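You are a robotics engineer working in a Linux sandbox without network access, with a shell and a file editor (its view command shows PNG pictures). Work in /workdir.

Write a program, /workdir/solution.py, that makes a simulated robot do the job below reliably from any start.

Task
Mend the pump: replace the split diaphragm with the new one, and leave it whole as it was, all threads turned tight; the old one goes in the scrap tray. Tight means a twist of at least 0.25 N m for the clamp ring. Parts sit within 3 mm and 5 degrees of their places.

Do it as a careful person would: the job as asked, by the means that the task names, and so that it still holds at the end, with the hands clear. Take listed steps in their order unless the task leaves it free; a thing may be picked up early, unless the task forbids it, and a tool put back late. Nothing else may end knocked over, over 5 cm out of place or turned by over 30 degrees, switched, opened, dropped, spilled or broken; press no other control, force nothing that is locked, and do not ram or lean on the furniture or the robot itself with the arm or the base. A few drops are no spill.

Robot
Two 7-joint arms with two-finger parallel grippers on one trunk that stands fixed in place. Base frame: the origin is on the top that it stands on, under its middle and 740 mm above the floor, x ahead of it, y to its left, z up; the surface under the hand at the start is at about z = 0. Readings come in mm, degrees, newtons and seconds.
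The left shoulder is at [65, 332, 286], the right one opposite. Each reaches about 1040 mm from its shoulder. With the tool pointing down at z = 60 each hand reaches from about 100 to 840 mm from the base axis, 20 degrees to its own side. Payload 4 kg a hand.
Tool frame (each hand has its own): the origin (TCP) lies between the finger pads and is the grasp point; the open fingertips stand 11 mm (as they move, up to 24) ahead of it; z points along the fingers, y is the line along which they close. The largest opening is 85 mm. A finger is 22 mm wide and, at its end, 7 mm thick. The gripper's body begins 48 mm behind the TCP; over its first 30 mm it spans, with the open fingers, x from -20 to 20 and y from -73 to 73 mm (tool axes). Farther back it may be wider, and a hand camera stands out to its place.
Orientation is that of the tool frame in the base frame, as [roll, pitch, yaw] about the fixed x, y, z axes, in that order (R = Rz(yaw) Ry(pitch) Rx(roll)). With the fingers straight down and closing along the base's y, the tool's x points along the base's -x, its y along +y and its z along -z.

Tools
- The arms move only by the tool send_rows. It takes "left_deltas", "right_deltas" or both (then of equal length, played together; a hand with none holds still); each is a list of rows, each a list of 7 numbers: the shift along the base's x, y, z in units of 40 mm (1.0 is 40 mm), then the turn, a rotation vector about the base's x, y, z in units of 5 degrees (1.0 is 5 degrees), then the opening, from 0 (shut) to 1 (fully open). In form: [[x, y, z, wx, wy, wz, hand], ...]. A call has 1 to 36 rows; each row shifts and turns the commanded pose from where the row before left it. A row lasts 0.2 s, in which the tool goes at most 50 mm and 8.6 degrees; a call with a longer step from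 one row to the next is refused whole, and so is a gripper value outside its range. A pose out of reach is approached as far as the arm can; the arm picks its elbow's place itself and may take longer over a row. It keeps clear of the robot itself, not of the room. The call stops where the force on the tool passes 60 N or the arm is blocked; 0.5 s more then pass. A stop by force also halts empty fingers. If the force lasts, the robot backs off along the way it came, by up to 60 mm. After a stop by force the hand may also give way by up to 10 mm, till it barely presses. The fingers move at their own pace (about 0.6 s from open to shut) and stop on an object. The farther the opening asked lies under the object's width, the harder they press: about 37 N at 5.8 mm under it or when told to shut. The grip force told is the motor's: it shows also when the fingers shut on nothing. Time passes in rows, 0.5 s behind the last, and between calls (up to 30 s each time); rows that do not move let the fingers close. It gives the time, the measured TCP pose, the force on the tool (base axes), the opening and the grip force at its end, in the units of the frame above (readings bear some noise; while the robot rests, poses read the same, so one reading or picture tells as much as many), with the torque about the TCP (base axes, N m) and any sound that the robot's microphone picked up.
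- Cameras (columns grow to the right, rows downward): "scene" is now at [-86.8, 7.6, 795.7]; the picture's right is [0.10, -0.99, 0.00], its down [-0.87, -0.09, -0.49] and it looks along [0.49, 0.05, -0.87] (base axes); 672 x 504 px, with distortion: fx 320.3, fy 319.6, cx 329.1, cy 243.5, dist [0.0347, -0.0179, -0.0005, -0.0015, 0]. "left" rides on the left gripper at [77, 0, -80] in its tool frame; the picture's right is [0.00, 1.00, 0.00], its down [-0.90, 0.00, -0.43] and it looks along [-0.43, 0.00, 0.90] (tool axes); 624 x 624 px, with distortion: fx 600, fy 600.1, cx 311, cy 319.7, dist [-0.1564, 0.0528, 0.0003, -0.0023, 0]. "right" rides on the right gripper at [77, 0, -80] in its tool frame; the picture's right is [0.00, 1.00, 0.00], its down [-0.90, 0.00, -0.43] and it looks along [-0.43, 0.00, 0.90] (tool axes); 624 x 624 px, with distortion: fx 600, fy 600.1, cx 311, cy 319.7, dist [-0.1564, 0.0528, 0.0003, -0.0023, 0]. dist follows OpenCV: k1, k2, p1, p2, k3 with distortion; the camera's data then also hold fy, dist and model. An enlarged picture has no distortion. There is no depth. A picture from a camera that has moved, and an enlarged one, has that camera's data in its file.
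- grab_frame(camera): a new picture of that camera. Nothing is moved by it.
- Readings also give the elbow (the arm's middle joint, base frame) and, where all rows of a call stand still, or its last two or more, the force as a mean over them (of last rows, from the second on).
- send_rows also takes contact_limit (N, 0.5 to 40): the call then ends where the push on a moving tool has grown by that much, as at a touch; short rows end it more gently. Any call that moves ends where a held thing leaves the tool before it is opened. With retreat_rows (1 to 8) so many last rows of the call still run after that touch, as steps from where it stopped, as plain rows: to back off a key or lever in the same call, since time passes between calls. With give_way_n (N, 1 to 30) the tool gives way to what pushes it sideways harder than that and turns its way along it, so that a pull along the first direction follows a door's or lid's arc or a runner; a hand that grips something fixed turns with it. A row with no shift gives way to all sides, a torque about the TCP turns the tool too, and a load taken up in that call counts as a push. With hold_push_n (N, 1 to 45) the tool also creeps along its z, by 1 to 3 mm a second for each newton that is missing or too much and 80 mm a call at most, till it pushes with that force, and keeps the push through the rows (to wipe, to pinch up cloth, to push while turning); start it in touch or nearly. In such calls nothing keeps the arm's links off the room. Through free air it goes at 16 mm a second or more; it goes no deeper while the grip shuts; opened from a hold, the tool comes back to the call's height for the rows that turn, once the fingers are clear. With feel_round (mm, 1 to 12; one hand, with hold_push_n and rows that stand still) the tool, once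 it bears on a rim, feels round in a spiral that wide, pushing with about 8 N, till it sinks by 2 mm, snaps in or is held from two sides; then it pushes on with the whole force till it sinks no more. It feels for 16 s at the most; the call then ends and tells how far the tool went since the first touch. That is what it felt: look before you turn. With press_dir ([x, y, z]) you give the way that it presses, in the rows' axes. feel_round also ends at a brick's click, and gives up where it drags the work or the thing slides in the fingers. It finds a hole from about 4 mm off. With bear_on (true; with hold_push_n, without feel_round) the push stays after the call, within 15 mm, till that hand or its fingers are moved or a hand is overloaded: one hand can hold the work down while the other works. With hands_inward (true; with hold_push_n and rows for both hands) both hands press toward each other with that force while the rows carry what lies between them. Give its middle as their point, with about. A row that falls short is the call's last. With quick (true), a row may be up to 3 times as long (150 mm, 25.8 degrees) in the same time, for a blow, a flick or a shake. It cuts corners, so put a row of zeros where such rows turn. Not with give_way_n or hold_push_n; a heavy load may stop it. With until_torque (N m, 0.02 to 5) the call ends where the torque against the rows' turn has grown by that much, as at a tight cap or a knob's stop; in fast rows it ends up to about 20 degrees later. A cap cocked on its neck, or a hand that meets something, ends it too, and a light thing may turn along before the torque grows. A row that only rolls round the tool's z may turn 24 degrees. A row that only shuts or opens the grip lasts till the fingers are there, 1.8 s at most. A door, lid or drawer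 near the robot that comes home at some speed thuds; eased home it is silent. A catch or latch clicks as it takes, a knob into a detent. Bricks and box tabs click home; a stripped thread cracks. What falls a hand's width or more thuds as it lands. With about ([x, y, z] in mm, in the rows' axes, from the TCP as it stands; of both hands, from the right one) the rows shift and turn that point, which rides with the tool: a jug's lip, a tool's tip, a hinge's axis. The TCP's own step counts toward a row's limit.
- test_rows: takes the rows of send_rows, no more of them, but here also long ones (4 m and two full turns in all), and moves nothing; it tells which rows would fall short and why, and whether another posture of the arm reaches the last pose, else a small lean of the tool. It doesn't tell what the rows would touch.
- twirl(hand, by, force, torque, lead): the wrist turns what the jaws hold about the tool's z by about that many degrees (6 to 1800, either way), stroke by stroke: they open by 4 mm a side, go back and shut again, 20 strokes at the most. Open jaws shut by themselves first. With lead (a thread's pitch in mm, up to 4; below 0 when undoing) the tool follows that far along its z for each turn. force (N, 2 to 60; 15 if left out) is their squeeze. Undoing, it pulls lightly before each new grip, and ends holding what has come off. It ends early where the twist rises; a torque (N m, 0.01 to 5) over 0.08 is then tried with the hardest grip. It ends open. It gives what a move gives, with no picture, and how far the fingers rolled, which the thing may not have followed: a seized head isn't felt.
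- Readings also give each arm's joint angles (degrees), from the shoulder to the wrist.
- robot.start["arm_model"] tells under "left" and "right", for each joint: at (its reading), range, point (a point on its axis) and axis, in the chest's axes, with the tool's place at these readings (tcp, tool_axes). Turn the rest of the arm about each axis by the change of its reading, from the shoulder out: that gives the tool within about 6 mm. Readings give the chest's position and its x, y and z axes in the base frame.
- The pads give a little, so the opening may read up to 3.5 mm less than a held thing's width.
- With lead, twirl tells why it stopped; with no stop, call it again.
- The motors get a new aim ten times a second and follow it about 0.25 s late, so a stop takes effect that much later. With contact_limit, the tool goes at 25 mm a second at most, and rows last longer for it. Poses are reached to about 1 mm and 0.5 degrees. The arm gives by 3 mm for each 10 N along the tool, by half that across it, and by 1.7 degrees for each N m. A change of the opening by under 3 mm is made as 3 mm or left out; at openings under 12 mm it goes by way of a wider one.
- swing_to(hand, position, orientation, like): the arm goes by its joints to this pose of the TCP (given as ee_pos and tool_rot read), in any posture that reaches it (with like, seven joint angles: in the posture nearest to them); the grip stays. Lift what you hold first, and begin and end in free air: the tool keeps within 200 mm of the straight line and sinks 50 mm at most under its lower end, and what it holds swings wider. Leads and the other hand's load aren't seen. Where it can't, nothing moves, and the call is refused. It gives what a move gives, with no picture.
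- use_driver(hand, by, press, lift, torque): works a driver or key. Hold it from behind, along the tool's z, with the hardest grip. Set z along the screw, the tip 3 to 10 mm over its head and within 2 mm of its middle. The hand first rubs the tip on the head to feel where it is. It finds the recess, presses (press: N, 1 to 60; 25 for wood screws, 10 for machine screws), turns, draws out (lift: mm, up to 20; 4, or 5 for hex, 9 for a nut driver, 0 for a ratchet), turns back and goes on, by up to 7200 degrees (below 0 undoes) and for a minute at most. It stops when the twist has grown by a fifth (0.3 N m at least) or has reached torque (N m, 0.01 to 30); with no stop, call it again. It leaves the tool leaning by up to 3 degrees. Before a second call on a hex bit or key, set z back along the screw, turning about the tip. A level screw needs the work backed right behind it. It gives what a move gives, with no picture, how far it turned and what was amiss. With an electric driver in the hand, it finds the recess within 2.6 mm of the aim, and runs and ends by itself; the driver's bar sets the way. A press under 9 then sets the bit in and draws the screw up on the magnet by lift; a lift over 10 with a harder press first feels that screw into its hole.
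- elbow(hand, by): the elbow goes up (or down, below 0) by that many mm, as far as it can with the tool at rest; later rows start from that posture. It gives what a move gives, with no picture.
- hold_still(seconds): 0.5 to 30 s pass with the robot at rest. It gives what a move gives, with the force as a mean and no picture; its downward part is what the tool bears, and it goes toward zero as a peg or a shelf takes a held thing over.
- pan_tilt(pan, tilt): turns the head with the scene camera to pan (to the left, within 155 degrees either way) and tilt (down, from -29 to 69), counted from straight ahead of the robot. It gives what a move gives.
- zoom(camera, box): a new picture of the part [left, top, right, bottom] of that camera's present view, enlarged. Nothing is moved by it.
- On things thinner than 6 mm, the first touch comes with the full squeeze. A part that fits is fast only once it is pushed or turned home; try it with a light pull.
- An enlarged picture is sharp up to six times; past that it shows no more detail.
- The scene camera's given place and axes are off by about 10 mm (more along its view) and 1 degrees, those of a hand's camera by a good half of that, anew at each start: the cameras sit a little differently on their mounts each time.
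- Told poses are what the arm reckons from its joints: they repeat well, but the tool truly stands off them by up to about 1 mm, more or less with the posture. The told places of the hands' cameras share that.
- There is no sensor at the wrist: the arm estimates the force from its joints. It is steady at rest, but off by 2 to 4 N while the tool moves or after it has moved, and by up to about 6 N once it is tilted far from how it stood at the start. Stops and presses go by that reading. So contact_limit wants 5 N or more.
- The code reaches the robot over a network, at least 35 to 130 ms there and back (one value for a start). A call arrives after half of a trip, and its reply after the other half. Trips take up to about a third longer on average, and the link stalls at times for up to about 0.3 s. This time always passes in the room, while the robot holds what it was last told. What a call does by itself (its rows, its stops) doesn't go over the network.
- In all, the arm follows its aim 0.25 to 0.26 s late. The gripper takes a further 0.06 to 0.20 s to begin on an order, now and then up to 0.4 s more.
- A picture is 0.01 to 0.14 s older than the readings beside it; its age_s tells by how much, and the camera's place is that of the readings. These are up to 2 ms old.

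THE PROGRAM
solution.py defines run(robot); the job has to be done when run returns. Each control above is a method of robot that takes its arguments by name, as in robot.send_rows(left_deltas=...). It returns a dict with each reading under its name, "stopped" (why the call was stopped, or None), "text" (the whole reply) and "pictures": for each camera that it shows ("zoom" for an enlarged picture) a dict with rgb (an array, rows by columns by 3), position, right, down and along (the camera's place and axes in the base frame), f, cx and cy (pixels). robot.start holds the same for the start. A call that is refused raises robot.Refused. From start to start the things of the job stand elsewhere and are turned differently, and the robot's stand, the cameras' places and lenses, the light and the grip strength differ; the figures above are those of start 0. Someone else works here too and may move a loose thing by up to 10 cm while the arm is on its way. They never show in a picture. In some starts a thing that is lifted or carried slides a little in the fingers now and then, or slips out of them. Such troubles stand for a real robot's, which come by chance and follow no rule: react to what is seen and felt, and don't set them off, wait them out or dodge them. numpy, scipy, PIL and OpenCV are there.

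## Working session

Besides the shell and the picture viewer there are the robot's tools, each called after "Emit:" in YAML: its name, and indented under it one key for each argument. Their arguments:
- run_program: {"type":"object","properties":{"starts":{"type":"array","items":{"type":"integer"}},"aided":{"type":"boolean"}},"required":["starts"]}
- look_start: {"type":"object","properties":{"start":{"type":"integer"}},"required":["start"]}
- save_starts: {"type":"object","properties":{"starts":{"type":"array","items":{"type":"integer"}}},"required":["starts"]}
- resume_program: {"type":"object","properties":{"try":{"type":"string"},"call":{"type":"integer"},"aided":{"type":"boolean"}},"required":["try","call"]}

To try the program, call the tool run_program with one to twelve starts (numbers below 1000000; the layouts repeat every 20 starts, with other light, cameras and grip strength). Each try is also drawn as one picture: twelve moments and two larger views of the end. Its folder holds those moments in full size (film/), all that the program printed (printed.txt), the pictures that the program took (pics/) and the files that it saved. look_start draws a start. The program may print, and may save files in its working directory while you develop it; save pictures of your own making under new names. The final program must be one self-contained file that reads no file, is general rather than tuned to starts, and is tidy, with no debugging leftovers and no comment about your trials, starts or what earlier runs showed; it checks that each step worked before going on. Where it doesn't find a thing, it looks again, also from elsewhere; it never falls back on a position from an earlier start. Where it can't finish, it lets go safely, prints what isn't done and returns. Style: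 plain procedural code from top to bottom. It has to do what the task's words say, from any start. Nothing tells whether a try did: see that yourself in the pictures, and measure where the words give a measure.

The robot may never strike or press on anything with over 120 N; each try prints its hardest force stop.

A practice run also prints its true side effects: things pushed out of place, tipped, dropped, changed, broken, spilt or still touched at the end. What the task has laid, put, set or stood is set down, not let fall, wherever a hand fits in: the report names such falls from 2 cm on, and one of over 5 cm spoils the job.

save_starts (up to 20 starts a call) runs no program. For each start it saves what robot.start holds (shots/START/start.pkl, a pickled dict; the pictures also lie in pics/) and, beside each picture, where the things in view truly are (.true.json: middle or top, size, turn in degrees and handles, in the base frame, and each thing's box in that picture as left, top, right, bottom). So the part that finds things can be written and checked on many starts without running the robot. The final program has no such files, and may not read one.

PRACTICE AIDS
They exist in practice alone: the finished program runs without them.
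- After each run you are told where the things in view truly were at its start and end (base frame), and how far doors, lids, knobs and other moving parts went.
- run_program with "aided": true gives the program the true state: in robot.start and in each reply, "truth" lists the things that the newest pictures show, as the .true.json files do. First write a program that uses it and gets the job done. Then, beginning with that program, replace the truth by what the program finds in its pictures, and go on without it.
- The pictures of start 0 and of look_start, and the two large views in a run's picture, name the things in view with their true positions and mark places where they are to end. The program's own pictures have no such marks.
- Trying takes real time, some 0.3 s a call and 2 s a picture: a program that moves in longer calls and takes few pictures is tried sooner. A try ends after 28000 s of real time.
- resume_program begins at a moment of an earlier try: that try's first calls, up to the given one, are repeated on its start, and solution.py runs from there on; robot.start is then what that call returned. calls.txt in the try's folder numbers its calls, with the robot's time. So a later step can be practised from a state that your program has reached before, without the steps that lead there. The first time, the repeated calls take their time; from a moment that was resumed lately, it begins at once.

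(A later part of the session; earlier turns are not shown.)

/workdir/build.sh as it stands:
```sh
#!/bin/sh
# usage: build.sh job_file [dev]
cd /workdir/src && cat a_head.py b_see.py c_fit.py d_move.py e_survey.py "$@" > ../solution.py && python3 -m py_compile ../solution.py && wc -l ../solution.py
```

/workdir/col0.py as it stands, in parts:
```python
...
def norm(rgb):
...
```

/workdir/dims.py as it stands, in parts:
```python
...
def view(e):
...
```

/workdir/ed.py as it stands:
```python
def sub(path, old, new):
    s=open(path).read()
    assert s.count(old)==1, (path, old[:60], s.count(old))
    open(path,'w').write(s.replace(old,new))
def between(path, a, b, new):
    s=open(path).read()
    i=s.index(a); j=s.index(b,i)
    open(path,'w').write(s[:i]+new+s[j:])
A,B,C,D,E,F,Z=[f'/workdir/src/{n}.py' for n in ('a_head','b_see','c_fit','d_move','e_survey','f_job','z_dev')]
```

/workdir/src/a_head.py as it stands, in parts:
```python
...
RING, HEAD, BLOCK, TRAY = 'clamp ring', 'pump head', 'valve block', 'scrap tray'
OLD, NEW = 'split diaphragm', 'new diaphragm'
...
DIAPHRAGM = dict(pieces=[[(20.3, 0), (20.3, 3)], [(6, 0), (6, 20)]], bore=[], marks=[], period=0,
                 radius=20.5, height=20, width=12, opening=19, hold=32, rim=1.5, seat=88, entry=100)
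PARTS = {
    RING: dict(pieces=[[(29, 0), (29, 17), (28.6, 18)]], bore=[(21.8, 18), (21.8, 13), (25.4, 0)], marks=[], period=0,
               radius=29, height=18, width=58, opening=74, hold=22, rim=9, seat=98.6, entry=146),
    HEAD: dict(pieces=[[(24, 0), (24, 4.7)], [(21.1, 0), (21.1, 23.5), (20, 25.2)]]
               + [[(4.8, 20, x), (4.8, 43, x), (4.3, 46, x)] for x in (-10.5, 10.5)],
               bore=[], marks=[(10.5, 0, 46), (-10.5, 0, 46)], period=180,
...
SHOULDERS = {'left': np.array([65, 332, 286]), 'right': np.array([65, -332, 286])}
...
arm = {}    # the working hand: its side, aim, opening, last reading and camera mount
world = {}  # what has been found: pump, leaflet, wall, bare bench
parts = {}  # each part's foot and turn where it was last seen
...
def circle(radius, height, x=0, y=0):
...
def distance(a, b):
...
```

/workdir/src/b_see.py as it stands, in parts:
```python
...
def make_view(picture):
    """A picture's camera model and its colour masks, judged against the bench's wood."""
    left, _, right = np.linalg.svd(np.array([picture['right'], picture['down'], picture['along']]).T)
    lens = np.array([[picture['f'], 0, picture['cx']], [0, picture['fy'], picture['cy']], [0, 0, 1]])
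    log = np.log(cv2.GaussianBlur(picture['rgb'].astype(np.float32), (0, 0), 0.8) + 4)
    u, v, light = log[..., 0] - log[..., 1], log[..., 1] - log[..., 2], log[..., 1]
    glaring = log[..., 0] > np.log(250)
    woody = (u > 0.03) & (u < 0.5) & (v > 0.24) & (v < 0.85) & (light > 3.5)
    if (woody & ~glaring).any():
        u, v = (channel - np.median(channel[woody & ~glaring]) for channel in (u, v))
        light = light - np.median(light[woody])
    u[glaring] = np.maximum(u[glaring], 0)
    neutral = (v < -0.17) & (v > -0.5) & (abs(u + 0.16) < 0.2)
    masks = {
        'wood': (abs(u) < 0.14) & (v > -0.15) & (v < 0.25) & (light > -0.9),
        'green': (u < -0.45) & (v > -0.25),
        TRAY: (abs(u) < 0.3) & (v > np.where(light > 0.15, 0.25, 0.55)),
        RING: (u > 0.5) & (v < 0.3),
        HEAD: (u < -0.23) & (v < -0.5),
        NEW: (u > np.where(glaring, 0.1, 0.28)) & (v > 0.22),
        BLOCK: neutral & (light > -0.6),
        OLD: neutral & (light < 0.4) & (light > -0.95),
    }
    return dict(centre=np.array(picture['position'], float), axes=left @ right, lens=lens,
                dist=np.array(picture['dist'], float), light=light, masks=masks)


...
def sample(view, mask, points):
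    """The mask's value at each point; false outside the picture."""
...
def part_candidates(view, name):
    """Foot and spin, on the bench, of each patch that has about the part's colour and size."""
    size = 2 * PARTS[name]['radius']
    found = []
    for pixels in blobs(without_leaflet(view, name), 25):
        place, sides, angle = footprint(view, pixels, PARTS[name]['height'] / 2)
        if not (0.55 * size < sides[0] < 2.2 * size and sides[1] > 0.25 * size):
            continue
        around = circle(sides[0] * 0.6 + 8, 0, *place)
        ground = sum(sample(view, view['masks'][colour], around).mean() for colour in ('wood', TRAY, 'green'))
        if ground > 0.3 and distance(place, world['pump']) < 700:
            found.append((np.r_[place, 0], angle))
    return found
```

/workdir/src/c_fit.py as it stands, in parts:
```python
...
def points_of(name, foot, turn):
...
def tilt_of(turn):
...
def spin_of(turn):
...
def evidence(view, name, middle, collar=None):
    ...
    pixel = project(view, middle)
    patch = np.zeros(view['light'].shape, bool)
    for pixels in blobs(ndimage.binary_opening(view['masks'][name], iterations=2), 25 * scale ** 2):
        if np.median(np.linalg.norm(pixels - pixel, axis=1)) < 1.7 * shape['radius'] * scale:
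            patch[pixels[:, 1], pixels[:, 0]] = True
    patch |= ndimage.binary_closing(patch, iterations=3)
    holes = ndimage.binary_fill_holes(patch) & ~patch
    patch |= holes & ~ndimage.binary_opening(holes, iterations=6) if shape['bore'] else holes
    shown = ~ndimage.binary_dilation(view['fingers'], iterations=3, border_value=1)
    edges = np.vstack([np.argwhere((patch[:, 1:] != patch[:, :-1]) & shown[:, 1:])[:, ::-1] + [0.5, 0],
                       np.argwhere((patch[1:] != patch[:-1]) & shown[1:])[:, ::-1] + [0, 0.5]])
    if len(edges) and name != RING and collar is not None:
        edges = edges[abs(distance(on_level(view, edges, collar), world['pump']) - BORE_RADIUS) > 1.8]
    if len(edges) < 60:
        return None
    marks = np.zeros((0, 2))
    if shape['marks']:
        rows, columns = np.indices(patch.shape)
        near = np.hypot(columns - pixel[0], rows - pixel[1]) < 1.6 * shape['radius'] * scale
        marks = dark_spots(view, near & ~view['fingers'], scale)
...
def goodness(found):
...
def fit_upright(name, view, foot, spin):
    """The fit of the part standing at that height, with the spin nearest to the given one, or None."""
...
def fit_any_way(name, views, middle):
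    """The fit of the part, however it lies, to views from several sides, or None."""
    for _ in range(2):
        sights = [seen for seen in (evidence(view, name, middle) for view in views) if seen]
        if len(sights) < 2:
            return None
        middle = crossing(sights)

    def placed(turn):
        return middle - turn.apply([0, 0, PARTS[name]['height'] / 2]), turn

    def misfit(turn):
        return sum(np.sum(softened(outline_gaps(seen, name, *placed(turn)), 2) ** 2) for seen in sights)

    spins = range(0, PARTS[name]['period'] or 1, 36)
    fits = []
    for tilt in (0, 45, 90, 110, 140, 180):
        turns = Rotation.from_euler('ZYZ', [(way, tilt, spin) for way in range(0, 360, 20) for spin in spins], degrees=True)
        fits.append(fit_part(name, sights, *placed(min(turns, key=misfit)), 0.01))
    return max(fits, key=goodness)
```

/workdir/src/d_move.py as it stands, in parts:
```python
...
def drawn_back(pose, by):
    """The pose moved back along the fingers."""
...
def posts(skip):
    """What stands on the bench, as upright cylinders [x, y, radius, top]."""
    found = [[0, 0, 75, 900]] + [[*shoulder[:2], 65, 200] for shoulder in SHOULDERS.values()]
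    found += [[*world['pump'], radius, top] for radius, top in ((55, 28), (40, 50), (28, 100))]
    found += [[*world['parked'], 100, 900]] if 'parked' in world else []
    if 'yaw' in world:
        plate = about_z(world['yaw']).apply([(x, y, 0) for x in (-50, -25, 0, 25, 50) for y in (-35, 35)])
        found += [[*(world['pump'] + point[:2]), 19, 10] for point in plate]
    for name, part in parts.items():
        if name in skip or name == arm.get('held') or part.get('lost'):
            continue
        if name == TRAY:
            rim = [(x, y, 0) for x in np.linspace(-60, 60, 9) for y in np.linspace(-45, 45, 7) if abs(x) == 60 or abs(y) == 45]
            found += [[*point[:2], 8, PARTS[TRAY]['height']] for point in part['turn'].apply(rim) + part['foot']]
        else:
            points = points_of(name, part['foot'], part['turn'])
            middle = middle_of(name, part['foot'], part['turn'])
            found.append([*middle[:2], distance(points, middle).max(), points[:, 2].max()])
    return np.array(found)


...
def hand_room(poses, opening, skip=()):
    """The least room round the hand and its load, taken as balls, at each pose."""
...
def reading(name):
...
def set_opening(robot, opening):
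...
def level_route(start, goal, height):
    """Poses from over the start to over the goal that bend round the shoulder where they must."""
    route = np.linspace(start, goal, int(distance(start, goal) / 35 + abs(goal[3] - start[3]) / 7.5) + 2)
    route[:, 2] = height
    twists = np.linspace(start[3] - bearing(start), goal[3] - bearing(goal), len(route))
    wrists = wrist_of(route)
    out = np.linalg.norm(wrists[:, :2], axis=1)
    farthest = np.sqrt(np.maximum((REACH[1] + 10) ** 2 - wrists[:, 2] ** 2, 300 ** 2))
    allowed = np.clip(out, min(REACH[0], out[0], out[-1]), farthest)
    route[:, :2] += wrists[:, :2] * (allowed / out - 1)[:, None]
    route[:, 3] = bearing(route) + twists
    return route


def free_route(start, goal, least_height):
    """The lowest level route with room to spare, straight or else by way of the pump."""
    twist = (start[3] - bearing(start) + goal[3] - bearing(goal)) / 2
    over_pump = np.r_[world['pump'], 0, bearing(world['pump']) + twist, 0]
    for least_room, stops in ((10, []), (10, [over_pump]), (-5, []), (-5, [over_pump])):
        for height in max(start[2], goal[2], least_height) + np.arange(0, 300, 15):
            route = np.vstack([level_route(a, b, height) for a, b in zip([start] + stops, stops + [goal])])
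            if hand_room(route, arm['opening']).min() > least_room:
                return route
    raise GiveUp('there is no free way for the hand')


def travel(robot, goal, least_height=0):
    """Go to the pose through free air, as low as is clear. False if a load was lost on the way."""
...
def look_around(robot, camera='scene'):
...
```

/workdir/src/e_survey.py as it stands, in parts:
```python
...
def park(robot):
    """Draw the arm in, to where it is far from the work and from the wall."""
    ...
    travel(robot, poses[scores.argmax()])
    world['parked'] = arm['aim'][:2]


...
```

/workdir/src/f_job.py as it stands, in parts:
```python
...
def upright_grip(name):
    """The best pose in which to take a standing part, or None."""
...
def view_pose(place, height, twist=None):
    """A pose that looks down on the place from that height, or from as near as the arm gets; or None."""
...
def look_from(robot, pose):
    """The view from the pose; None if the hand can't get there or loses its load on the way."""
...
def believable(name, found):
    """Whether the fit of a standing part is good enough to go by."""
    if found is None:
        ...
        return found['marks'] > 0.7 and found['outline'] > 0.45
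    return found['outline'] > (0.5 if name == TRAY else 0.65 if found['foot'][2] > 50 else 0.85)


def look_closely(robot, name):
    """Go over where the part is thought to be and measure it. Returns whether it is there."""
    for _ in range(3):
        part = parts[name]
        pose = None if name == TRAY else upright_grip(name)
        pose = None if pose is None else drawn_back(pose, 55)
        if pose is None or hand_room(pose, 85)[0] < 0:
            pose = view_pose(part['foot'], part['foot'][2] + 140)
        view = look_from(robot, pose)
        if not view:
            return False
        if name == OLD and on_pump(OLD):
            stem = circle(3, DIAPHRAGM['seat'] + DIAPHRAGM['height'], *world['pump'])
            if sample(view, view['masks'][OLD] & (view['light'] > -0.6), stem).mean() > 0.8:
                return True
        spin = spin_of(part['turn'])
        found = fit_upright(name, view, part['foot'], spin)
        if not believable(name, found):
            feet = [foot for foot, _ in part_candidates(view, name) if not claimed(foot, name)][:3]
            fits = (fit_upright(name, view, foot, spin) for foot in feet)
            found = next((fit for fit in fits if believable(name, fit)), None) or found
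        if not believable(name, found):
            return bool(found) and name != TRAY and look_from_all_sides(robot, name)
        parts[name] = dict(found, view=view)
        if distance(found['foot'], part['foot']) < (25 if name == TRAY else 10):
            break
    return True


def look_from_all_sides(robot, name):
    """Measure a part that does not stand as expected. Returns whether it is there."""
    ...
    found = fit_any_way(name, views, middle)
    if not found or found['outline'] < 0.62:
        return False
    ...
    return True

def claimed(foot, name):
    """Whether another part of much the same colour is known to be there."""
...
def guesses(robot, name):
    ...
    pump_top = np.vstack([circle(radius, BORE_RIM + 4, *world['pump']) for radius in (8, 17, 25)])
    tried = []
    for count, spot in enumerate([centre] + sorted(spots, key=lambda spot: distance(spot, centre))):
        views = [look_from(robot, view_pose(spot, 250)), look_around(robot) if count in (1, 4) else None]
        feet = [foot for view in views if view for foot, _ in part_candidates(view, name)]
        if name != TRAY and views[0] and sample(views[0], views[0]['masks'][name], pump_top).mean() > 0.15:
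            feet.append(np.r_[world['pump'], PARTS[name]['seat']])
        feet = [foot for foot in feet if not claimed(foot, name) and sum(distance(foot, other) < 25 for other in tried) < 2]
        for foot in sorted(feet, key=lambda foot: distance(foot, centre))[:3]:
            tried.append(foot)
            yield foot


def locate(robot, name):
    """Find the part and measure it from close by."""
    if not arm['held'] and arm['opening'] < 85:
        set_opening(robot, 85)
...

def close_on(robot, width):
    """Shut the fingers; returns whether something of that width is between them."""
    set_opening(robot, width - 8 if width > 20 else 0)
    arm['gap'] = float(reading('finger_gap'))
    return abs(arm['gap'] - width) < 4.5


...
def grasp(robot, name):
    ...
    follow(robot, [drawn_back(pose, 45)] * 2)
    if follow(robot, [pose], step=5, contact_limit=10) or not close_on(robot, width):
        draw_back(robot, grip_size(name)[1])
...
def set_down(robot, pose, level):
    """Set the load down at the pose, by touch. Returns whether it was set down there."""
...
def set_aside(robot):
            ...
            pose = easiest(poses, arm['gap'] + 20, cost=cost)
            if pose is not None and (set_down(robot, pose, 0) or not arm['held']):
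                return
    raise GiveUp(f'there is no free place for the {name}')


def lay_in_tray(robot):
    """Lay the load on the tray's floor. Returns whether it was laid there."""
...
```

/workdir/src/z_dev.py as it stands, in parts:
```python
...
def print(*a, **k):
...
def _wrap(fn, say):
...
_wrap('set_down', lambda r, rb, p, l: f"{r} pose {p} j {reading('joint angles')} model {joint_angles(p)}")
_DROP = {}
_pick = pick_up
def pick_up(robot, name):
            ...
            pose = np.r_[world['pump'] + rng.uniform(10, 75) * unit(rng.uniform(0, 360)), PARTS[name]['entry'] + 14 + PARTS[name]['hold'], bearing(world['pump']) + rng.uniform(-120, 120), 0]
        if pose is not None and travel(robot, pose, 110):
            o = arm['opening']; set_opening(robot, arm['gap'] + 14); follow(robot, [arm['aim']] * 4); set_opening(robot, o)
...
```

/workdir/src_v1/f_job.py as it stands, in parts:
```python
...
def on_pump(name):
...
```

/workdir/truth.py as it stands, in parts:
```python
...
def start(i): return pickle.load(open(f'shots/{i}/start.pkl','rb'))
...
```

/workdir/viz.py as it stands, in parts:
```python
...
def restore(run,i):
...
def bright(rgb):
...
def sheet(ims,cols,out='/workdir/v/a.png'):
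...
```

View /workdir/v/a.png

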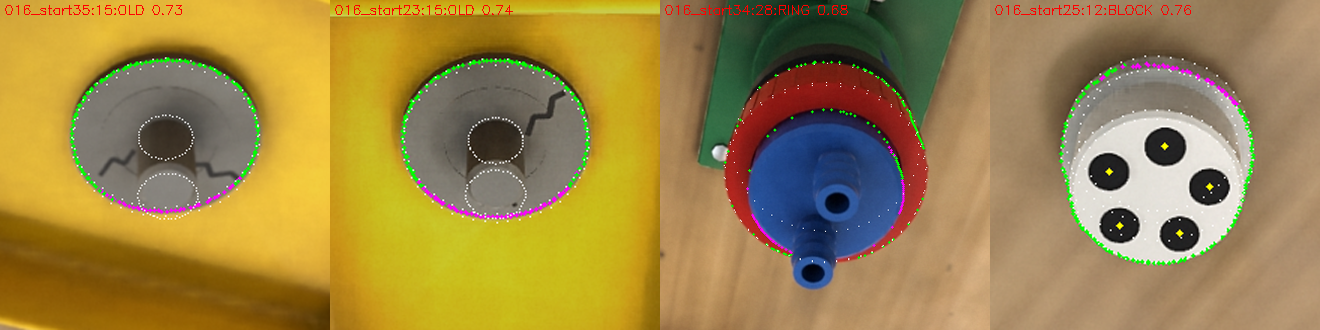

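```bash
cd /workdir; python3 - <<'EOF'
from ed import *
sub(C,"""    shown = ~ndimage.binary_dilation(view['fingers'], iterations=3, border_value=1)
""","""    shown = ~ndimage.binary_dilation(view['fingers'], iterations=3, border_value=1)
    if name == RING:
        shown &= ~ndimage.binary_dilation(view['masks'][HEAD], iterations=8)
""")
sub(F,"(0.5 if name == TRAY else 0.65 if found['foot'][2] > 50 else 0.85)","(0.5 if name == TRAY else 0.65 if found['foot'][2] > 50 or name == OLD else 0.85)")
EOF
./build.sh f_job.py z_dev.py; python3 t5.py 'runs/016*' | head -1
```

```text
1513 ../solution.py
('clamp ring', np.True_) 30 [(0.93, 0.0, '35', 32), (0.93, 0.0, '37', 7), (0.93, 0.0, '38', 7), (0.94, 0.0, '22', 7)] 
```

Emit:
run_program:
  starts: [30,22,37,26,24,20,21,31]
  aided: true

```text
start 30: the program ran to its end; ended at 240 s after 98 calls; force stops 0; side effects: none; picture: runs/019_start30/film.png
truly, at the start (base frame, mm): new diaphragm middle [240.0, -89.0, 10.0], turned 113.0 degrees; pump head middle [270.0, 50.0, 123.0], turned -90.0 degrees; clamp ring middle [270.0, 50.0, 101.0], turned -90.0 degrees; scrap tray inside top [300.0, 320.0, 4.0], turned -90.0 degrees; pump leaflet middle [498.0, 151.0, 133.0], turned -83.0 degrees; scrap tray middle [300.0, 320.0, 13.0], turned -90.0 degrees
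truly, at the end (base frame, mm): new diaphragm middle [240.0, -89.0, 10.0], turned 113.0 degrees; valve block middle [141.0, 40.0, 12.0], turned -76.0 degrees; pump head middle [330.0, -120.0, 23.0], turned -90.0 degrees; clamp ring middle [140.0, -70.0, 9.0], turned 7.0 degrees; split diaphragm middle [200.0, -170.0, 10.0], turned -100.0 degrees; scrap tray inside top [300.0, 320.0, 4.0], turned -90.0 degrees
Stopped: there is no free way for the hand. Not done: lay the split diaphragm in the scrap tray; put in the new diaphragm; put in the valve block; put in the pump head; put in the clamp ring; tighten the clamp ring.
calls 98 pics 14 clock 240.2 real 201

start 22: the program ran to its end; ended at 445 s after 198 calls; force stops 0; side effects: none; picture: runs/019_start22/film.png
truly, at the start (base frame, mm): new diaphragm middle [488.0, -369.0, 10.0], turned -27.0 degrees; pump head middle [332.0, -233.0, 123.0], turned -45.0 degrees; clamp ring middle [332.0, -233.0, 101.0], turned -45.0 degrees; scrap tray inside top [163.0, -21.0, 4.0], turned -45.0 degrees; pump leaflet middle [558.0, -123.0, 133.0], turned -43.0 degrees
truly, at the end (base frame, mm): new diaphragm middle [333.0, -233.0, 98.0], turned -1.0 degrees; pump head middle [332.0, -233.0, 123.0], turned -46.0 degrees; clamp ring middle [332.0, -233.0, 101.0], turned 70.0 degrees; split diaphragm middle [163.0, -21.0, 14.0], turned -32.0 degrees; scrap tray inside top [163.0, -21.0, 4.0], turned -45.0 degrees; pump leaflet middle [558.0, -123.0, 133.0], turned -43.0 degrees; scrap tray middle [163.0, -21.0, 13.0], turned -45.0 degrees
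The pump is mended.
calls 198 pics 31 clock 445.2 real 385

start 37: the program ran to its end; ended at 233 s after 99 calls; force stops 0; side effects: none; picture: runs/019_start37/film.png
truly, at the start (base frame, mm): new diaphragm middle [274.0, -25.0, 10.0], turned 134.0 degrees; pump head middle [270.0, -150.0, 123.0], turned -90.0 degrees; clamp ring middle [270.0, -150.0, 101.0], turned -90.0 degrees; scrap tray inside top [300.0, 120.0, 4.0], turned -90.0 degrees; pump leaflet middle [544.0, -43.0, 133.0], turned -89.0 degrees; scrap tray middle [300.0, 120.0, 13.0], turned -90.0 degrees
truly, at the end (base frame, mm): new diaphragm middle [274.0, -25.0, 10.0], turned 134.0 degrees; valve block middle [192.0, -281.0, 12.0], turned -27.0 degrees; pump head middle [152.0, -40.0, 23.0], turned -110.0 degrees; clamp ring middle [129.0, -150.0, 9.0], turned 8.0 degrees; split diaphragm middle [21.0, -170.0, 10.0], turned -140.0 degrees; scrap tray inside top [300.0, 120.0, 4.0], turned -90.0 degrees
Stopped: there is no free way for the hand. Not done: lay the split diaphragm in the scrap tray; put in the new diaphragm; put in the valve block; put in the pump head; put in the clamp ring; tighten the clamp ring.
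calls 99 pics 14 clock 233.0 real 196

start 26: the program ran to its end; ended at 579 s after 253 calls; force stops 0; side effects: none; picture: runs/019_start26/film.png
truly, at the start (base frame, mm): new diaphragm middle [627.0, 426.0, 10.0], turned 64.0 degrees; pump head middle [481.0, 509.0, 123.0], turned 45.0 degrees; clamp ring middle [481.0, 509.0, 101.0], turned 45.0 degrees; scrap tray inside top [269.0, 339.0, 4.0], turned 45.0 degrees; pump leaflet middle [405.0, 689.0, 133.0], turned 48.0 degrees; scrap tray middle [269.0, 339.0, 13.0], turned 45.0 degrees
truly, at the end (base frame, mm): new diaphragm middle [650.0, 531.0, 11.0], turned -133.0 degrees; valve block middle [617.0, 268.0, 19.0], turned -83.0 degrees; pump head middle [611.0, 591.0, 23.0], turned 41.0 degrees; split diaphragm middle [278.0, 330.0, 14.0], turned 158.0 degrees; scrap tray inside top [269.0, 339.0, 4.0], turned 45.0 degrees; pump leaflet middle [405.0, 689.0, 133.0], turned 48.0 degrees
Stopped: the new diaphragm could not be seated. Not done: put in the new diaphragm; put in the valve block; put in the pump head; put in the clamp ring; tighten the clamp ring.
calls 253 pics 55 clock 578.6 real 410

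start 24: the program ran to its end; ended at 717 s after 313 calls; force stops 0; side effects: none; picture: runs/019_start24/film.png
truly, at the start (base frame, mm): new diaphragm middle [256.0, -627.0, 10.0], turned 109.0 degrees; pump head middle [220.0, -500.0, 123.0], turned -90.0 degrees; clamp ring middle [220.0, -500.0, 101.0], turned -90.0 degrees; scrap tray inside top [250.0, -230.0, 4.0], turned -90.0 degrees; scrap tray middle [250.0, -230.0, 13.0], turned -90.0 degrees; pump leaflet middle [485.0, -569.0, 133.0], turned -93.0 degrees
truly, at the end (base frame, mm): pump head middle [220.0, -500.0, 123.0], turned -91.0 degrees; clamp ring middle [220.0, -500.0, 101.0], turned -3.0 degrees; split diaphragm middle [248.0, -232.0, 14.0], turned -15.0 degrees; scrap tray inside top [251.0, -234.0, 4.0], turned -90.0 degrees; pump leaflet middle [485.0, -569.0, 133.0], turned -93.0 degrees; scrap tray middle [251.0, -234.0, 13.0], turned -90.0 degrees; fuse block middle [275.0, 338.0, 9.0], turned -90.0 degrees
The pump is mended.
calls 313 pics 69 clock 717.4 real 565

start 20: the program ran to its end; ended at 180 s after 72 calls; force stops 0; side effects: none; picture: runs/019_start20/film.png
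truly, at the start (base frame, mm): new diaphragm middle [320.0, -156.0, 10.0], turned -177.0 degrees; pump head middle [320.0, 100.0, 123.0], turned -90.0 degrees; clamp ring middle [320.0, 100.0, 101.0], turned -90.0 degrees; scrap tray inside top [350.0, 370.0, 4.0], turned -90.0 degrees; pump leaflet middle [517.0, 11.0, 133.0], turned -106.0 degrees; scrap tray middle [350.0, 370.0, 13.0], turned -90.0 degrees
truly, at the end (base frame, mm): new diaphragm middle [320.0, -156.0, 10.0], turned -177.0 degrees; valve block middle [320.0, 101.0, 104.0], turned -93.0 degrees; pump head middle [278.0, -49.0, 23.0], turned -118.0 degrees; clamp ring middle [181.0, 51.0, 9.0], turned 9.0 degrees; scrap tray inside top [350.0, 370.0, 4.0], turned -90.0 degrees; pump leaflet middle [517.0, 11.0, 133.0], turned -106.0 degrees
Stopped: there is no free way for the hand. Not done: take off the pump head; take off the valve block; lay the split diaphragm in the scrap tray; put in the new diaphragm; put in the valve block; put in the pump head; put in the clamp ring; tighten the clamp ring.
calls 72 pics 10 clock 180.1 real 152

start 21: the program ran to its end; ended at 628 s after 266 calls; force stops 0; side effects: none; picture: runs/019_start21/film.png
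truly, at the start (base frame, mm): new diaphragm middle [537.0, -424.0, 10.0], turned 16.0 degrees; pump head middle [403.0, -233.0, 123.0], turned -45.0 degrees; clamp ring middle [403.0, -233.0, 101.0], turned -45.0 degrees; scrap tray inside top [233.0, -21.0, 4.0], turned -45.0 degrees; pump leaflet middle [500.0, -30.0, 133.0], turned -40.0 degrees; scrap tray middle [233.0, -21.0, 13.0], turned -45.0 degrees
truly, at the end (base frame, mm): pump head middle [403.0, -234.0, 123.0], turned -45.0 degrees; clamp ring middle [403.0, -233.0, 101.0], turned -82.0 degrees; split diaphragm middle [234.0, -20.0, 14.0], turned -43.0 degrees; scrap tray inside top [233.0, -21.0, 4.0], turned -45.0 degrees; pump leaflet middle [500.0, -30.0, 133.0], turned -40.0 degrees; scrap tray middle [233.0, -21.0, 13.0], turned -45.0 degrees
The pump is mended.
calls 266 pics 51 clock 627.8 real 496

start 31: the program ran to its end; ended at 248 s after 109 calls; force stops 0; side effects: pump diaphragm is still touched; picture: runs/019_start31/film.png
truly, at the start (base frame, mm): new diaphragm middle [286.0, -243.0, 10.0], turned 57.0 degrees; pump head middle [220.0, -100.0, 123.0], turned -90.0 degrees; clamp ring middle [220.0, -100.0, 101.0], turned -90.0 degrees; scrap tray inside top [250.0, 170.0, 4.0], turned -90.0 degrees; pump leaflet middle [471.0, 3.0, 133.0], turned -77.0 degrees
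truly, at the end (base frame, mm): new diaphragm middle [151.0, -221.0, 135.0], turned 47.0 degrees; valve block middle [170.0, -242.0, 12.0], turned -89.0 degrees; pump head middle [150.0, 40.0, 23.0], turned -104.0 degrees; clamp ring middle [79.0, -141.0, 9.0], turned 15.0 degrees; split diaphragm middle [263.0, 170.0, 14.0], turned -54.0 degrees; scrap tray inside top [250.0, 170.0, 4.0], turned -90.0 degrees; pump leaflet middle [471.0, 3.0, 133.0], turned -77.0 degrees; scrap tray middle [250.0, 170.0, 13.0], turned -90.0 degrees
Stopped: there is no free way for the hand. Not done: put in the new diaphragm; put in the valve block; put in the pump head; put in the clamp ring; tighten the clamp ring.
The hand is not clear: the arm was stopped on its way: fell short.
calls 109 pics 18 clock 248.0 real 208
```

```bash
cd /workdir; cat > rep2.sh <<'EOF'
#!/bin/sh
# from the first drop on: what happened to dropped parts
for d in "$@"; do echo "== $d"; grep -E 'dev drop|^   !|False|FAILED|Stopped|Trace|Error|dev |all_sides|tilt ([1-9][0-9]+) |not clear' $d/dev.txt | sed -E 's/ fits \[.*//; s/; the commanded.*//; s/approached as far as the arm can//' | cut -c1-175; done
EOF
chmod +x rep2.sh; ./rep2.sh runs/019_start{30,37,20,31,26,24,21}
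```

```text
== runs/019_start30
Stopped: there is no free way for the hand. Not done: lay the split diaphragm in the scrap tray; put in the new diaphragm; put in the valve block; put in the pump head; put in
[91|13] lower split diaphragm False foot [ -0.1  -0.  105.4] F [-0.4  0.7  0. ] at [-0.1  0. ]
== runs/019_start37
Stopped: there is no free way for the hand. Not done: lay the split diaphragm in the scrap tray; put in the new diaphragm; put in the valve block; put in the pump head; put in
[92|13] lower split diaphragm False foot [ -0.3  -0.3 105.7] F [-0.3 -1.2  0. ] at [-0.2 -0.3]
== runs/019_start20
Stopped: there is no free way for the hand. Not done: take off the pump head; take off the valve block; lay the split diaphragm in the scrap tray; put in the new diaphragm; pu
[65|9] lower pump head False foot [  0.8   1.2 120.2] F [ 0.1  0.2 -0.1] at [0.4 0.1]
== runs/019_start31
Stopped: there is no free way for the hand. Not done: put in the new diaphragm; put in the valve block; put in the pump head; put in the clamp ring; tighten the clamp ring.
[108|17] lower new diaphragm False foot [  66.1 -143.4   17.1] F [-2.6 -1.2 -0.8] at [-0.5 -0.2]
   ! 109 send_rows ['left hand out of reach, : row 11 (row 11: the arm would meet the other arm; short by 6.0 mm and 0.0 degrees)']
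The hand is not clear: the arm was stopped on its way: fell short.
== runs/019_start26
[dev drop] valve block tip [620.  310.   75.   87.7 -83.4] False
[94|16] look_from_all_sides valve block True
[94|16] locate valve block [615.7 256.9  21.7] tilt 101 fit 0.85 m0.0 | err [-1.1  0.1  0.4] spin -23.0 T tilt 102 z -4.0 yaw -83.0
   ! 101 send_rows ['heard: thud']
   !stop 101 stopped in row 9 (left hand): the held thing left the tool
[101|17] look_closely scrap tray FAILED
[dev drop] new diaphragm tip [660.  500.   75.  105.8 -70. ] False
[147|30] look_from_all_sides new diaphragm True
[147|30] locate new diaphragm [649.9 536.3  16.7] tilt 136 fit 0.98 m0.0 | err [-0.7 -1.7 -1.5] spin 0.0 T tilt 134 z -17.0 yaw -135.0
[154|30] grasp new diaphragm False aim [652.4 499.3  74.9 -86.1  32. ] gap 59.5 0.2
[163|34] look_from_all_sides new diaphragm True
[163|34] locate new diaphragm [650.2 536.4  16.8] tilt 135 fit 0.98 m0.0 | err [-0.6 -1.7 -1.3] spin 0.0 T tilt 133 z -17.0 yaw -133.0
[170|34] grasp new diaphragm False aim [651.1 499.3  74.9 -88.7  32. ] gap 59.5 0.1
[179|38] look_from_all_sides new diaphragm True
[179|38] locate new diaphragm [650.  536.5  16.6] tilt 135 fit 0.99 m0.0 | err [-0.9 -1.6 -1.5] spin 0.0 T tilt 133 z -17.0 yaw -133.0
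[186|38] grasp new diaphragm False aim [650.5 499.4  74.9 -89.2  32. ] gap 59.5 0.1
[195|42] look_from_all_sides new diaphragm True
[195|42] locate new diaphragm [649.4 536.5  16.7] tilt 135 fit 0.99 m0.0 | err [-0.5 -1.5 -1.4] spin 0.0 T tilt 133 z -17.0 yaw -133.0
[202|42] grasp new diaphragm False aim [650.  499.5  74.9 -89.1  32. ] gap 59.5 0.1
[211|46] look_from_all_sides new diaphragm True
[211|46] locate new diaphragm [649.5 536.7  17. ] tilt 135 fit 0.98 m0.0 | err [-0.4 -1.4 -1.1] spin 0.0 T tilt 133 z -17.0 yaw -133.0
[218|46] grasp new diaphragm False aim [650.  499.6  74.9 -89.2  32. ] gap 59.5 0.0
[227|50] look_from_all_sides new diaphragm True
[227|50] locate new diaphragm [649.3 536.9  16.6] tilt 135 fit 0.97 m0.0 | err [-0.6 -1.2 -1.5] spin 0.0 T tilt 133 z -17.0 yaw -133.0
[234|50] grasp new diaphragm False aim [649.7 499.8  74.9 -89.4  32. ] gap 59.5 0.1
[243|54] look_from_all_sides new diaphragm True
[243|54] locate new diaphragm [649.1 536.9  16.7] tilt 135 fit 0.98 m0.0 | err [-0.8 -1.2 -1.4] spin 0.0 T tilt 133 z -17.0 yaw -133.0
[250|54] grasp new diaphragm False aim [649.6 499.8  74.9 -89.3  32. ] gap 59.5 0.0
Stopped: the new diaphragm could not be seated. Not done: put in the new diaphragm; put in the valve block; put in the pump head; put in the clamp ring; tighten the clamp ring
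== runs/019_start24
[dev drop] clamp ring tip [ 240.  -730.    75.    53.7  -70. ] False
[67|12] look_from_all_sides clamp ring True
[67|12] locate clamp ring [ 242.9 -719.6   29.4] tilt 90 fit 0.99 m0.0 | err [0.4 0.2 0.3] spin 0.0 T tilt 90 z -10.0 yaw -37.0
[dev drop] pump head tip [ 120.  -760.    75.    37.3  -70. ] False
[dev drop] valve block tip [ 120.  -760.    75.    37.3  -70. ] False
[144|27] look_closely valve block FAILED
[146|28] look_closely valve block FAILED
[159|34] look_from_all_sides valve block True
[159|34] locate valve block [ 249.3 -231.4    6.7] tilt 176 fit 0.63 m0.0
[165|34] grasp valve block False aim [ 277.9 -209.7   74.9   36.3   32. ] gap 59.5 0.1
[174|38] look_from_all_sides valve block True
[174|38] locate valve block [ 250.1 -235.3   -6.8] tilt 22 fit 0.69 m0.0
[180|38] grasp valve block False aim [ 241.7 -205.7   78.7  105.9   24. ] gap 59.2 0.1
[189|42] look_from_all_sides valve block False
[189|42] look_closely valve block FAILED
[196|46] look_closely valve block FAILED
[196|46] look_closely valve block FAILED
[196|46] look_closely valve block FAILED
[200|48] look_closely valve block FAILED
[205|51] look_closely valve block FAILED
[205|51] look_closely valve block FAILED
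[246|62] look_from_all_sides clamp ring True
[246|62] locate clamp ring [ 242.8 -719.7   29.3] tilt 91 fit 0.98 m0.0 | err [0.3 0.2 0.2] spin 0.0 T tilt 90 z -10.0 yaw -37.0
== runs/019_start21
[dev drop] clamp ring tip [ 510. -340.   75.  119.  -70.] False
[65|12] look_from_all_sides clamp ring True
[65|12] locate clamp ring [ 527.  -372.1   17.9] tilt 180 fit 1.00 m0.0 | err [-0.1 -0.1 -0.1] spin 0.0 T tilt 180 z 0.0 yaw -23.0
[116|24] look_from_all_sides new diaphragm True
[116|24] locate new diaphragm [ 536.7 -424.5    4.2] tilt 178 fit 0.93 m0.0 | err [  0.   -0.4 -15.8] spin 0.0 T tilt 0 z 0.0 yaw 17.0
[122|24] grasp new diaphragm False aim [ 548.9 -458.3   74.9  -70.3   32. ] gap 58.7 0.1
[131|28] look_from_all_sides new diaphragm True
[183|40] look_from_all_sides clamp ring True
[183|40] locate clamp ring [ 527.  -371.9   18. ] tilt 180 fit 1.00 m0.0 | err [-0.1  0.1 -0. ] spin 0.0 T tilt 180 z 0.0 yaw -23.0
[201|44] look_from_all_sides clamp ring True
[201|44] locate clamp ring [ 505.3 -349.7   28.7] tilt 90 fit 1.00 m0.0 | err [ 0.2  0.  -0.3] spin 0.0 T tilt 90 z -3.0 yaw 14.0
```

```bash
cd /workdir; sed -n '150,155p' runs/019_start26/calls.txt | cut -c1-260; sed -n '120,122p' runs/019_start21/calls.txt | cut -c1-260; cat > t6.py <<'EOF'
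from viz import *
ims=[]
for a in sys.argv[1:]:
    run,i,n=a.split(':'); n=globals()[n]
    e,rgb,view,T=restore(run,int(i))
    im=bright(rgb); m=view['masks'][n]; c,_=cv2.findContours(m.astype(np.uint8),cv2.RETR_LIST,cv2.CHAIN_APPROX_NONE); cv2.drawContours(im,c,-1,(255,0,255),1)
    im=cv2.resize(im,(380,380),interpolation=cv2.INTER_AREA); cv2.putText(im,a[-14:],(4,14),0,0.5,(0,0,255),1); ims.append(im)
    print(a,arm['aim'],n in T and (T[n].get('centre'),T[n].get('tilt')),parts.get(n,{}).get('foot'))
sheet(ims,4 if len(ims)>3 else len(ims))
EOF
python3 t6.py 019_start24:26:BLOCK 019_start24:27:BLOCK 019_start24:28:BLOCK 019_start24:30:BLOCK 019_start21:21:NEW 019_start26:30:NEW 019_start26:16:BLOCK 019_start21:12:RING
```

```text
150 345.2 s send_rows
151 347.7 s send_rows
152 349.6 s send_rows
153 350.8 s send_rows
154 352.1 s send_rows
155 353.5 s send_rows
120 288.3 s send_rows
121 289.6 s send_rows
122 290.8 s send_rows
019_start24:26:BLOCK [ 145.1 -741.6  250.   -78.9    0. ] ([158.0, -730.0, 12.0], 0) [ 145.1 -741.6    0. ]
019_start24:27:BLOCK [ 157.6 -729.9   88.5  -22.9    0. ] ([147.0, -804.0, 12.0], 0) [ 157.6 -729.9    0. ]
019_start24:28:BLOCK [  23.3 -831.7   88.5  -82.9    0. ] False [  23.3 -831.7    0. ]
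019_start24:30:BLOCK [ 170.  -680.   250.   -73.2    0. ] ([147.0, -804.0, 12.0], 0) [  23.3 -831.7    0. ]
019_start21:21:NEW [ 536.9 -424.    87.   -78.5    0. ] ([537.0, -424.0, 10.0], 0) [ 536.9 -424.     0. ]
019_start26:30:NEW [648.6 533.8 120.  139.1   0. ] ([651.0, 531.0, 11.0], 134) [648.6 533.8   0. ]
019_start26:16:BLOCK [ 613.1  264.7  121.5 -127.     0. ] ([617.0, 268.0, 19.0], 102) [613.1 264.7   0. ]
019_start21:12:RING [ 526.6 -373.1  119.   114.9    0. ] ([527.0, -372.0, 9.0], 180) [ 526.6 -373.1    0. ]
```

View /workdir/v/a.png

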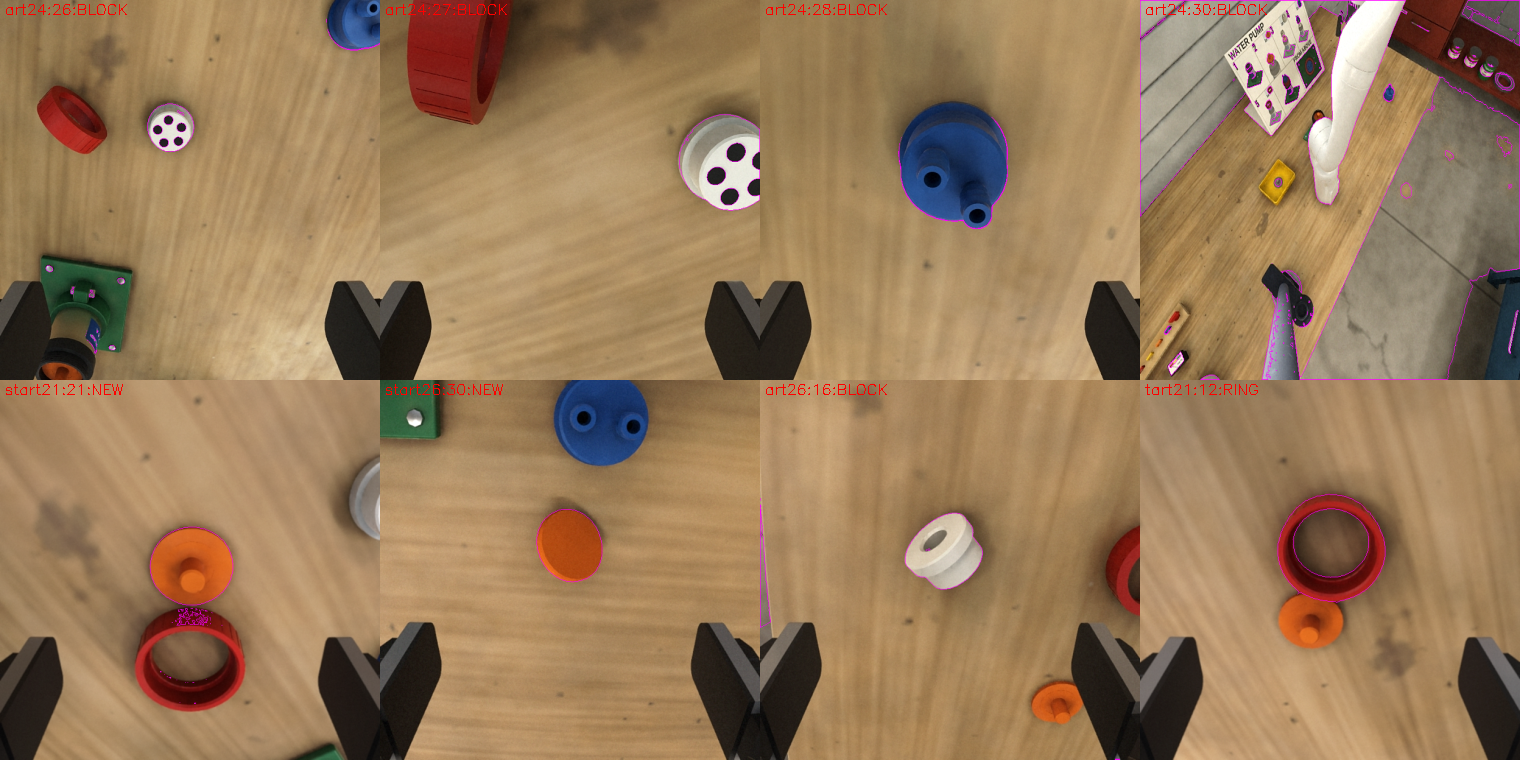

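```bash
cd /workdir; python3 - <<'EOF'
from ed import *
sub(B,"& (v > 0.22),","& (v > 0.36),")
sub(B,"""        if not (0.55 * size < sides[0] < 2.2 * size and sides[1] > 0.25 * size):
""","""        solid = len(pixels) > 0.3 * cv2.contourArea(cv2.convexHull(pixels.astype(np.int32)))
        if not (solid and 0.55 * size < sides[0] < 2.2 * size and sides[1] > 0.25 * size):
""")
sub(C,"""    return max(fits, key=goodness)


""","""    fits = [fit for fit in fits if points_of(name, fit['foot'], fit['turn'])[:, 2].min() > -5]
    return max(fits, key=lambda fit: goodness(fit) - 0.05 * (10 < tilt_of(fit['turn']) < 85), default=None)


""")
sub(D,"""    found += [[*world['parked'], 100, 900]] if 'parked' in world else []
""","""    found += [[*place, 90, 900] for place in world.get('parked', [])]
""")
sub(E,"world['parked'] = arm['aim'][:2]","world['parked'] = np.linspace(SHOULDERS[arm['side']][:2], arm['aim'][:2], 4)")
sub(D,"""    for least_room, stops in ((10, []), (10, [over_pump]), (-5, []), (-5, [over_pump])):
        for height in max(start[2], goal[2], least_height) + np.arange(0, 300, 15):
            route = np.vstack([level_route(a, b, height) for a, b in zip([start] + stops, stops + [goal])])
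            if hand_room(route, arm['opening']).min() > least_room:
                return route
""","""    upright = [start * [1, 1, 1, 1, 0], goal * [1, 1, 1, 1, 0]]
    for least_room in (10, -5):
        for stops in ([], upright, [upright[0], over_pump, upright[1]]):
            for height in max(start[2], goal[2], least_height) + np.arange(0, 300, 15):
                route = np.vstack([level_route(a, b, height) for a, b in zip([start] + stops, stops + [goal])])
                if hand_room(route, reading('finger_gap')).min() > least_room:
                    return route
""")
sub(D,"route = np.linspace(start, goal, int(distance(start, goal) / 35 + abs(goal[3] - start[3]) / 7.5) + 2)",
      "route = np.linspace(start, goal, int(distance(start, goal) / 35 + np.linalg.norm(goal[3:] - start[3:]) / 7.5) + 2)")
sub(D,"""The lowest level route with room to spare, straight or else by way of the pump.""","""The lowest level route with room to spare: straight, else with the hand upright, else by way of the pump.""")
between(F,"def look_closely(","def look_from_all_sides(",'''def look_closely(robot, name):
    """Go over where the part is thought to be and measure it. Returns whether it is there."""
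    for _ in range(4):
        part = parts[name]
        pose = None if name == TRAY else upright_grip(name)
        pose = None if pose is None else drawn_back(pose, 55)
        if pose is None or hand_room(pose, 85)[0] < 0:
            pose = view_pose(part['foot'], part['foot'][2] + 140)
        view = look_from(robot, pose)
        if not view:
            return False
        if name == OLD and on_pump(OLD):
            stem = circle(3, DIAPHRAGM['seat'] + DIAPHRAGM['height'], *world['pump'])
            if sample(view, view['masks'][OLD] & (view['light'] > -0.6), stem).mean() > 0.8:
                return True
        found = fit_upright(name, view, part['foot'], spin_of(part['turn']))
        if believable(name, found):
            parts[name] = dict(found, view=view)
            if distance(found['foot'], part['foot']) < (25 if name == TRAY else 10):
                break
            continue
        feet = [foot for foot, _ in part_candidates(view, name) if not claimed(foot, name)]
        nearest = min(feet, key=lambda foot: distance(foot, part['foot']), default=None)
        if nearest is None or distance(nearest, part['foot']) < 20 or (found and on_pump(name)):
            return bool(found) and name != TRAY and look_from_all_sides(robot, name)
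        parts[name] = dict(foot=nearest, turn=part['turn'])
    return 'view' in parts[name]


''')
sub(F,"if not found or found['outline'] < 0.62:","if not found or found['outline'] < 0.62 or claimed(found['foot'], name):")
between(F,"    for count, spot in enumerate(","def locate(",'''    for count, spot in enumerate([centre] + sorted(spots, key=lambda spot: distance(spot, centre))):
        for _ in range(4):
            views = [look_from(robot, view_pose(spot, 250)), look_around(robot) if count in (1, 4) else None]
            feet = [foot for view in views if view for foot, _ in part_candidates(view, name)]
            if name != TRAY and views[0] and sample(views[0], views[0]['masks'][name], pump_top).mean() > 0.15:
                feet.append(np.r_[world['pump'], PARTS[name]['seat']])
            feet = [foot for foot in feet if not claimed(foot, name) and times_tried(foot) < 2]
            if not feet:
                break
            tried.append(min(feet, key=lambda foot: (times_tried(foot), distance(foot, centre))))
            yield tried[-1]


''')
sub(F,"""    tried = []
""","""    tried = []

    def times_tried(foot):
        return sum(distance(foot, other) < 25 for other in tried)

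""")
sub(F,"""    set_opening(robot, width - 8 if width > 20 else 0)
    arm['gap'] = float(reading('finger_gap'))
    return abs(arm['gap'] - width) < 4.5
""","""    set_opening(robot, width - 18)
    arm['gap'] = float(reading('finger_gap'))
    return width - 4.5 - width * give < arm['gap'] < width + 4.5
""")
sub(F,'''def close_on(robot, width):
    """Shut the fingers; returns whether something of that width is between them."""''','''def close_on(robot, width, give=0):
    """Shut the fingers; returns whether they hold something of that width, which may give by that share."""''')
sub(F,"or not close_on(robot, width):","or not close_on(robot, width, 0.18 * (name in (OLD, NEW))):")
sub(F,"""            if pose is not None and (set_down(robot, pose, 0) or not arm['held']):
                return
""","""            try:
                if pose is not None and (set_down(robot, pose, 0) or not arm['held']):
                    return
            except GiveUp:
                continue
""")
sub(Z,"""        if pose is not None and travel(robot, pose, 110):""","""        try: go = pose is not None and travel(robot, pose, 110)
        except GiveUp as e: go = False; print('[dev nodrop]', name, pose, e)
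        if go:""")
sub(Z,"_DROP = {}\n","_wrap('close_on', lambda r, rb, w, *a: None if r and w != 41 else f\"{r} {w} gap {arm['gap']} {reading('grasp_force')}\")\n_DROP = {}\n")
EOF
./build.sh f_job.py z_dev.py
```

```text
1529 ../solution.py
```

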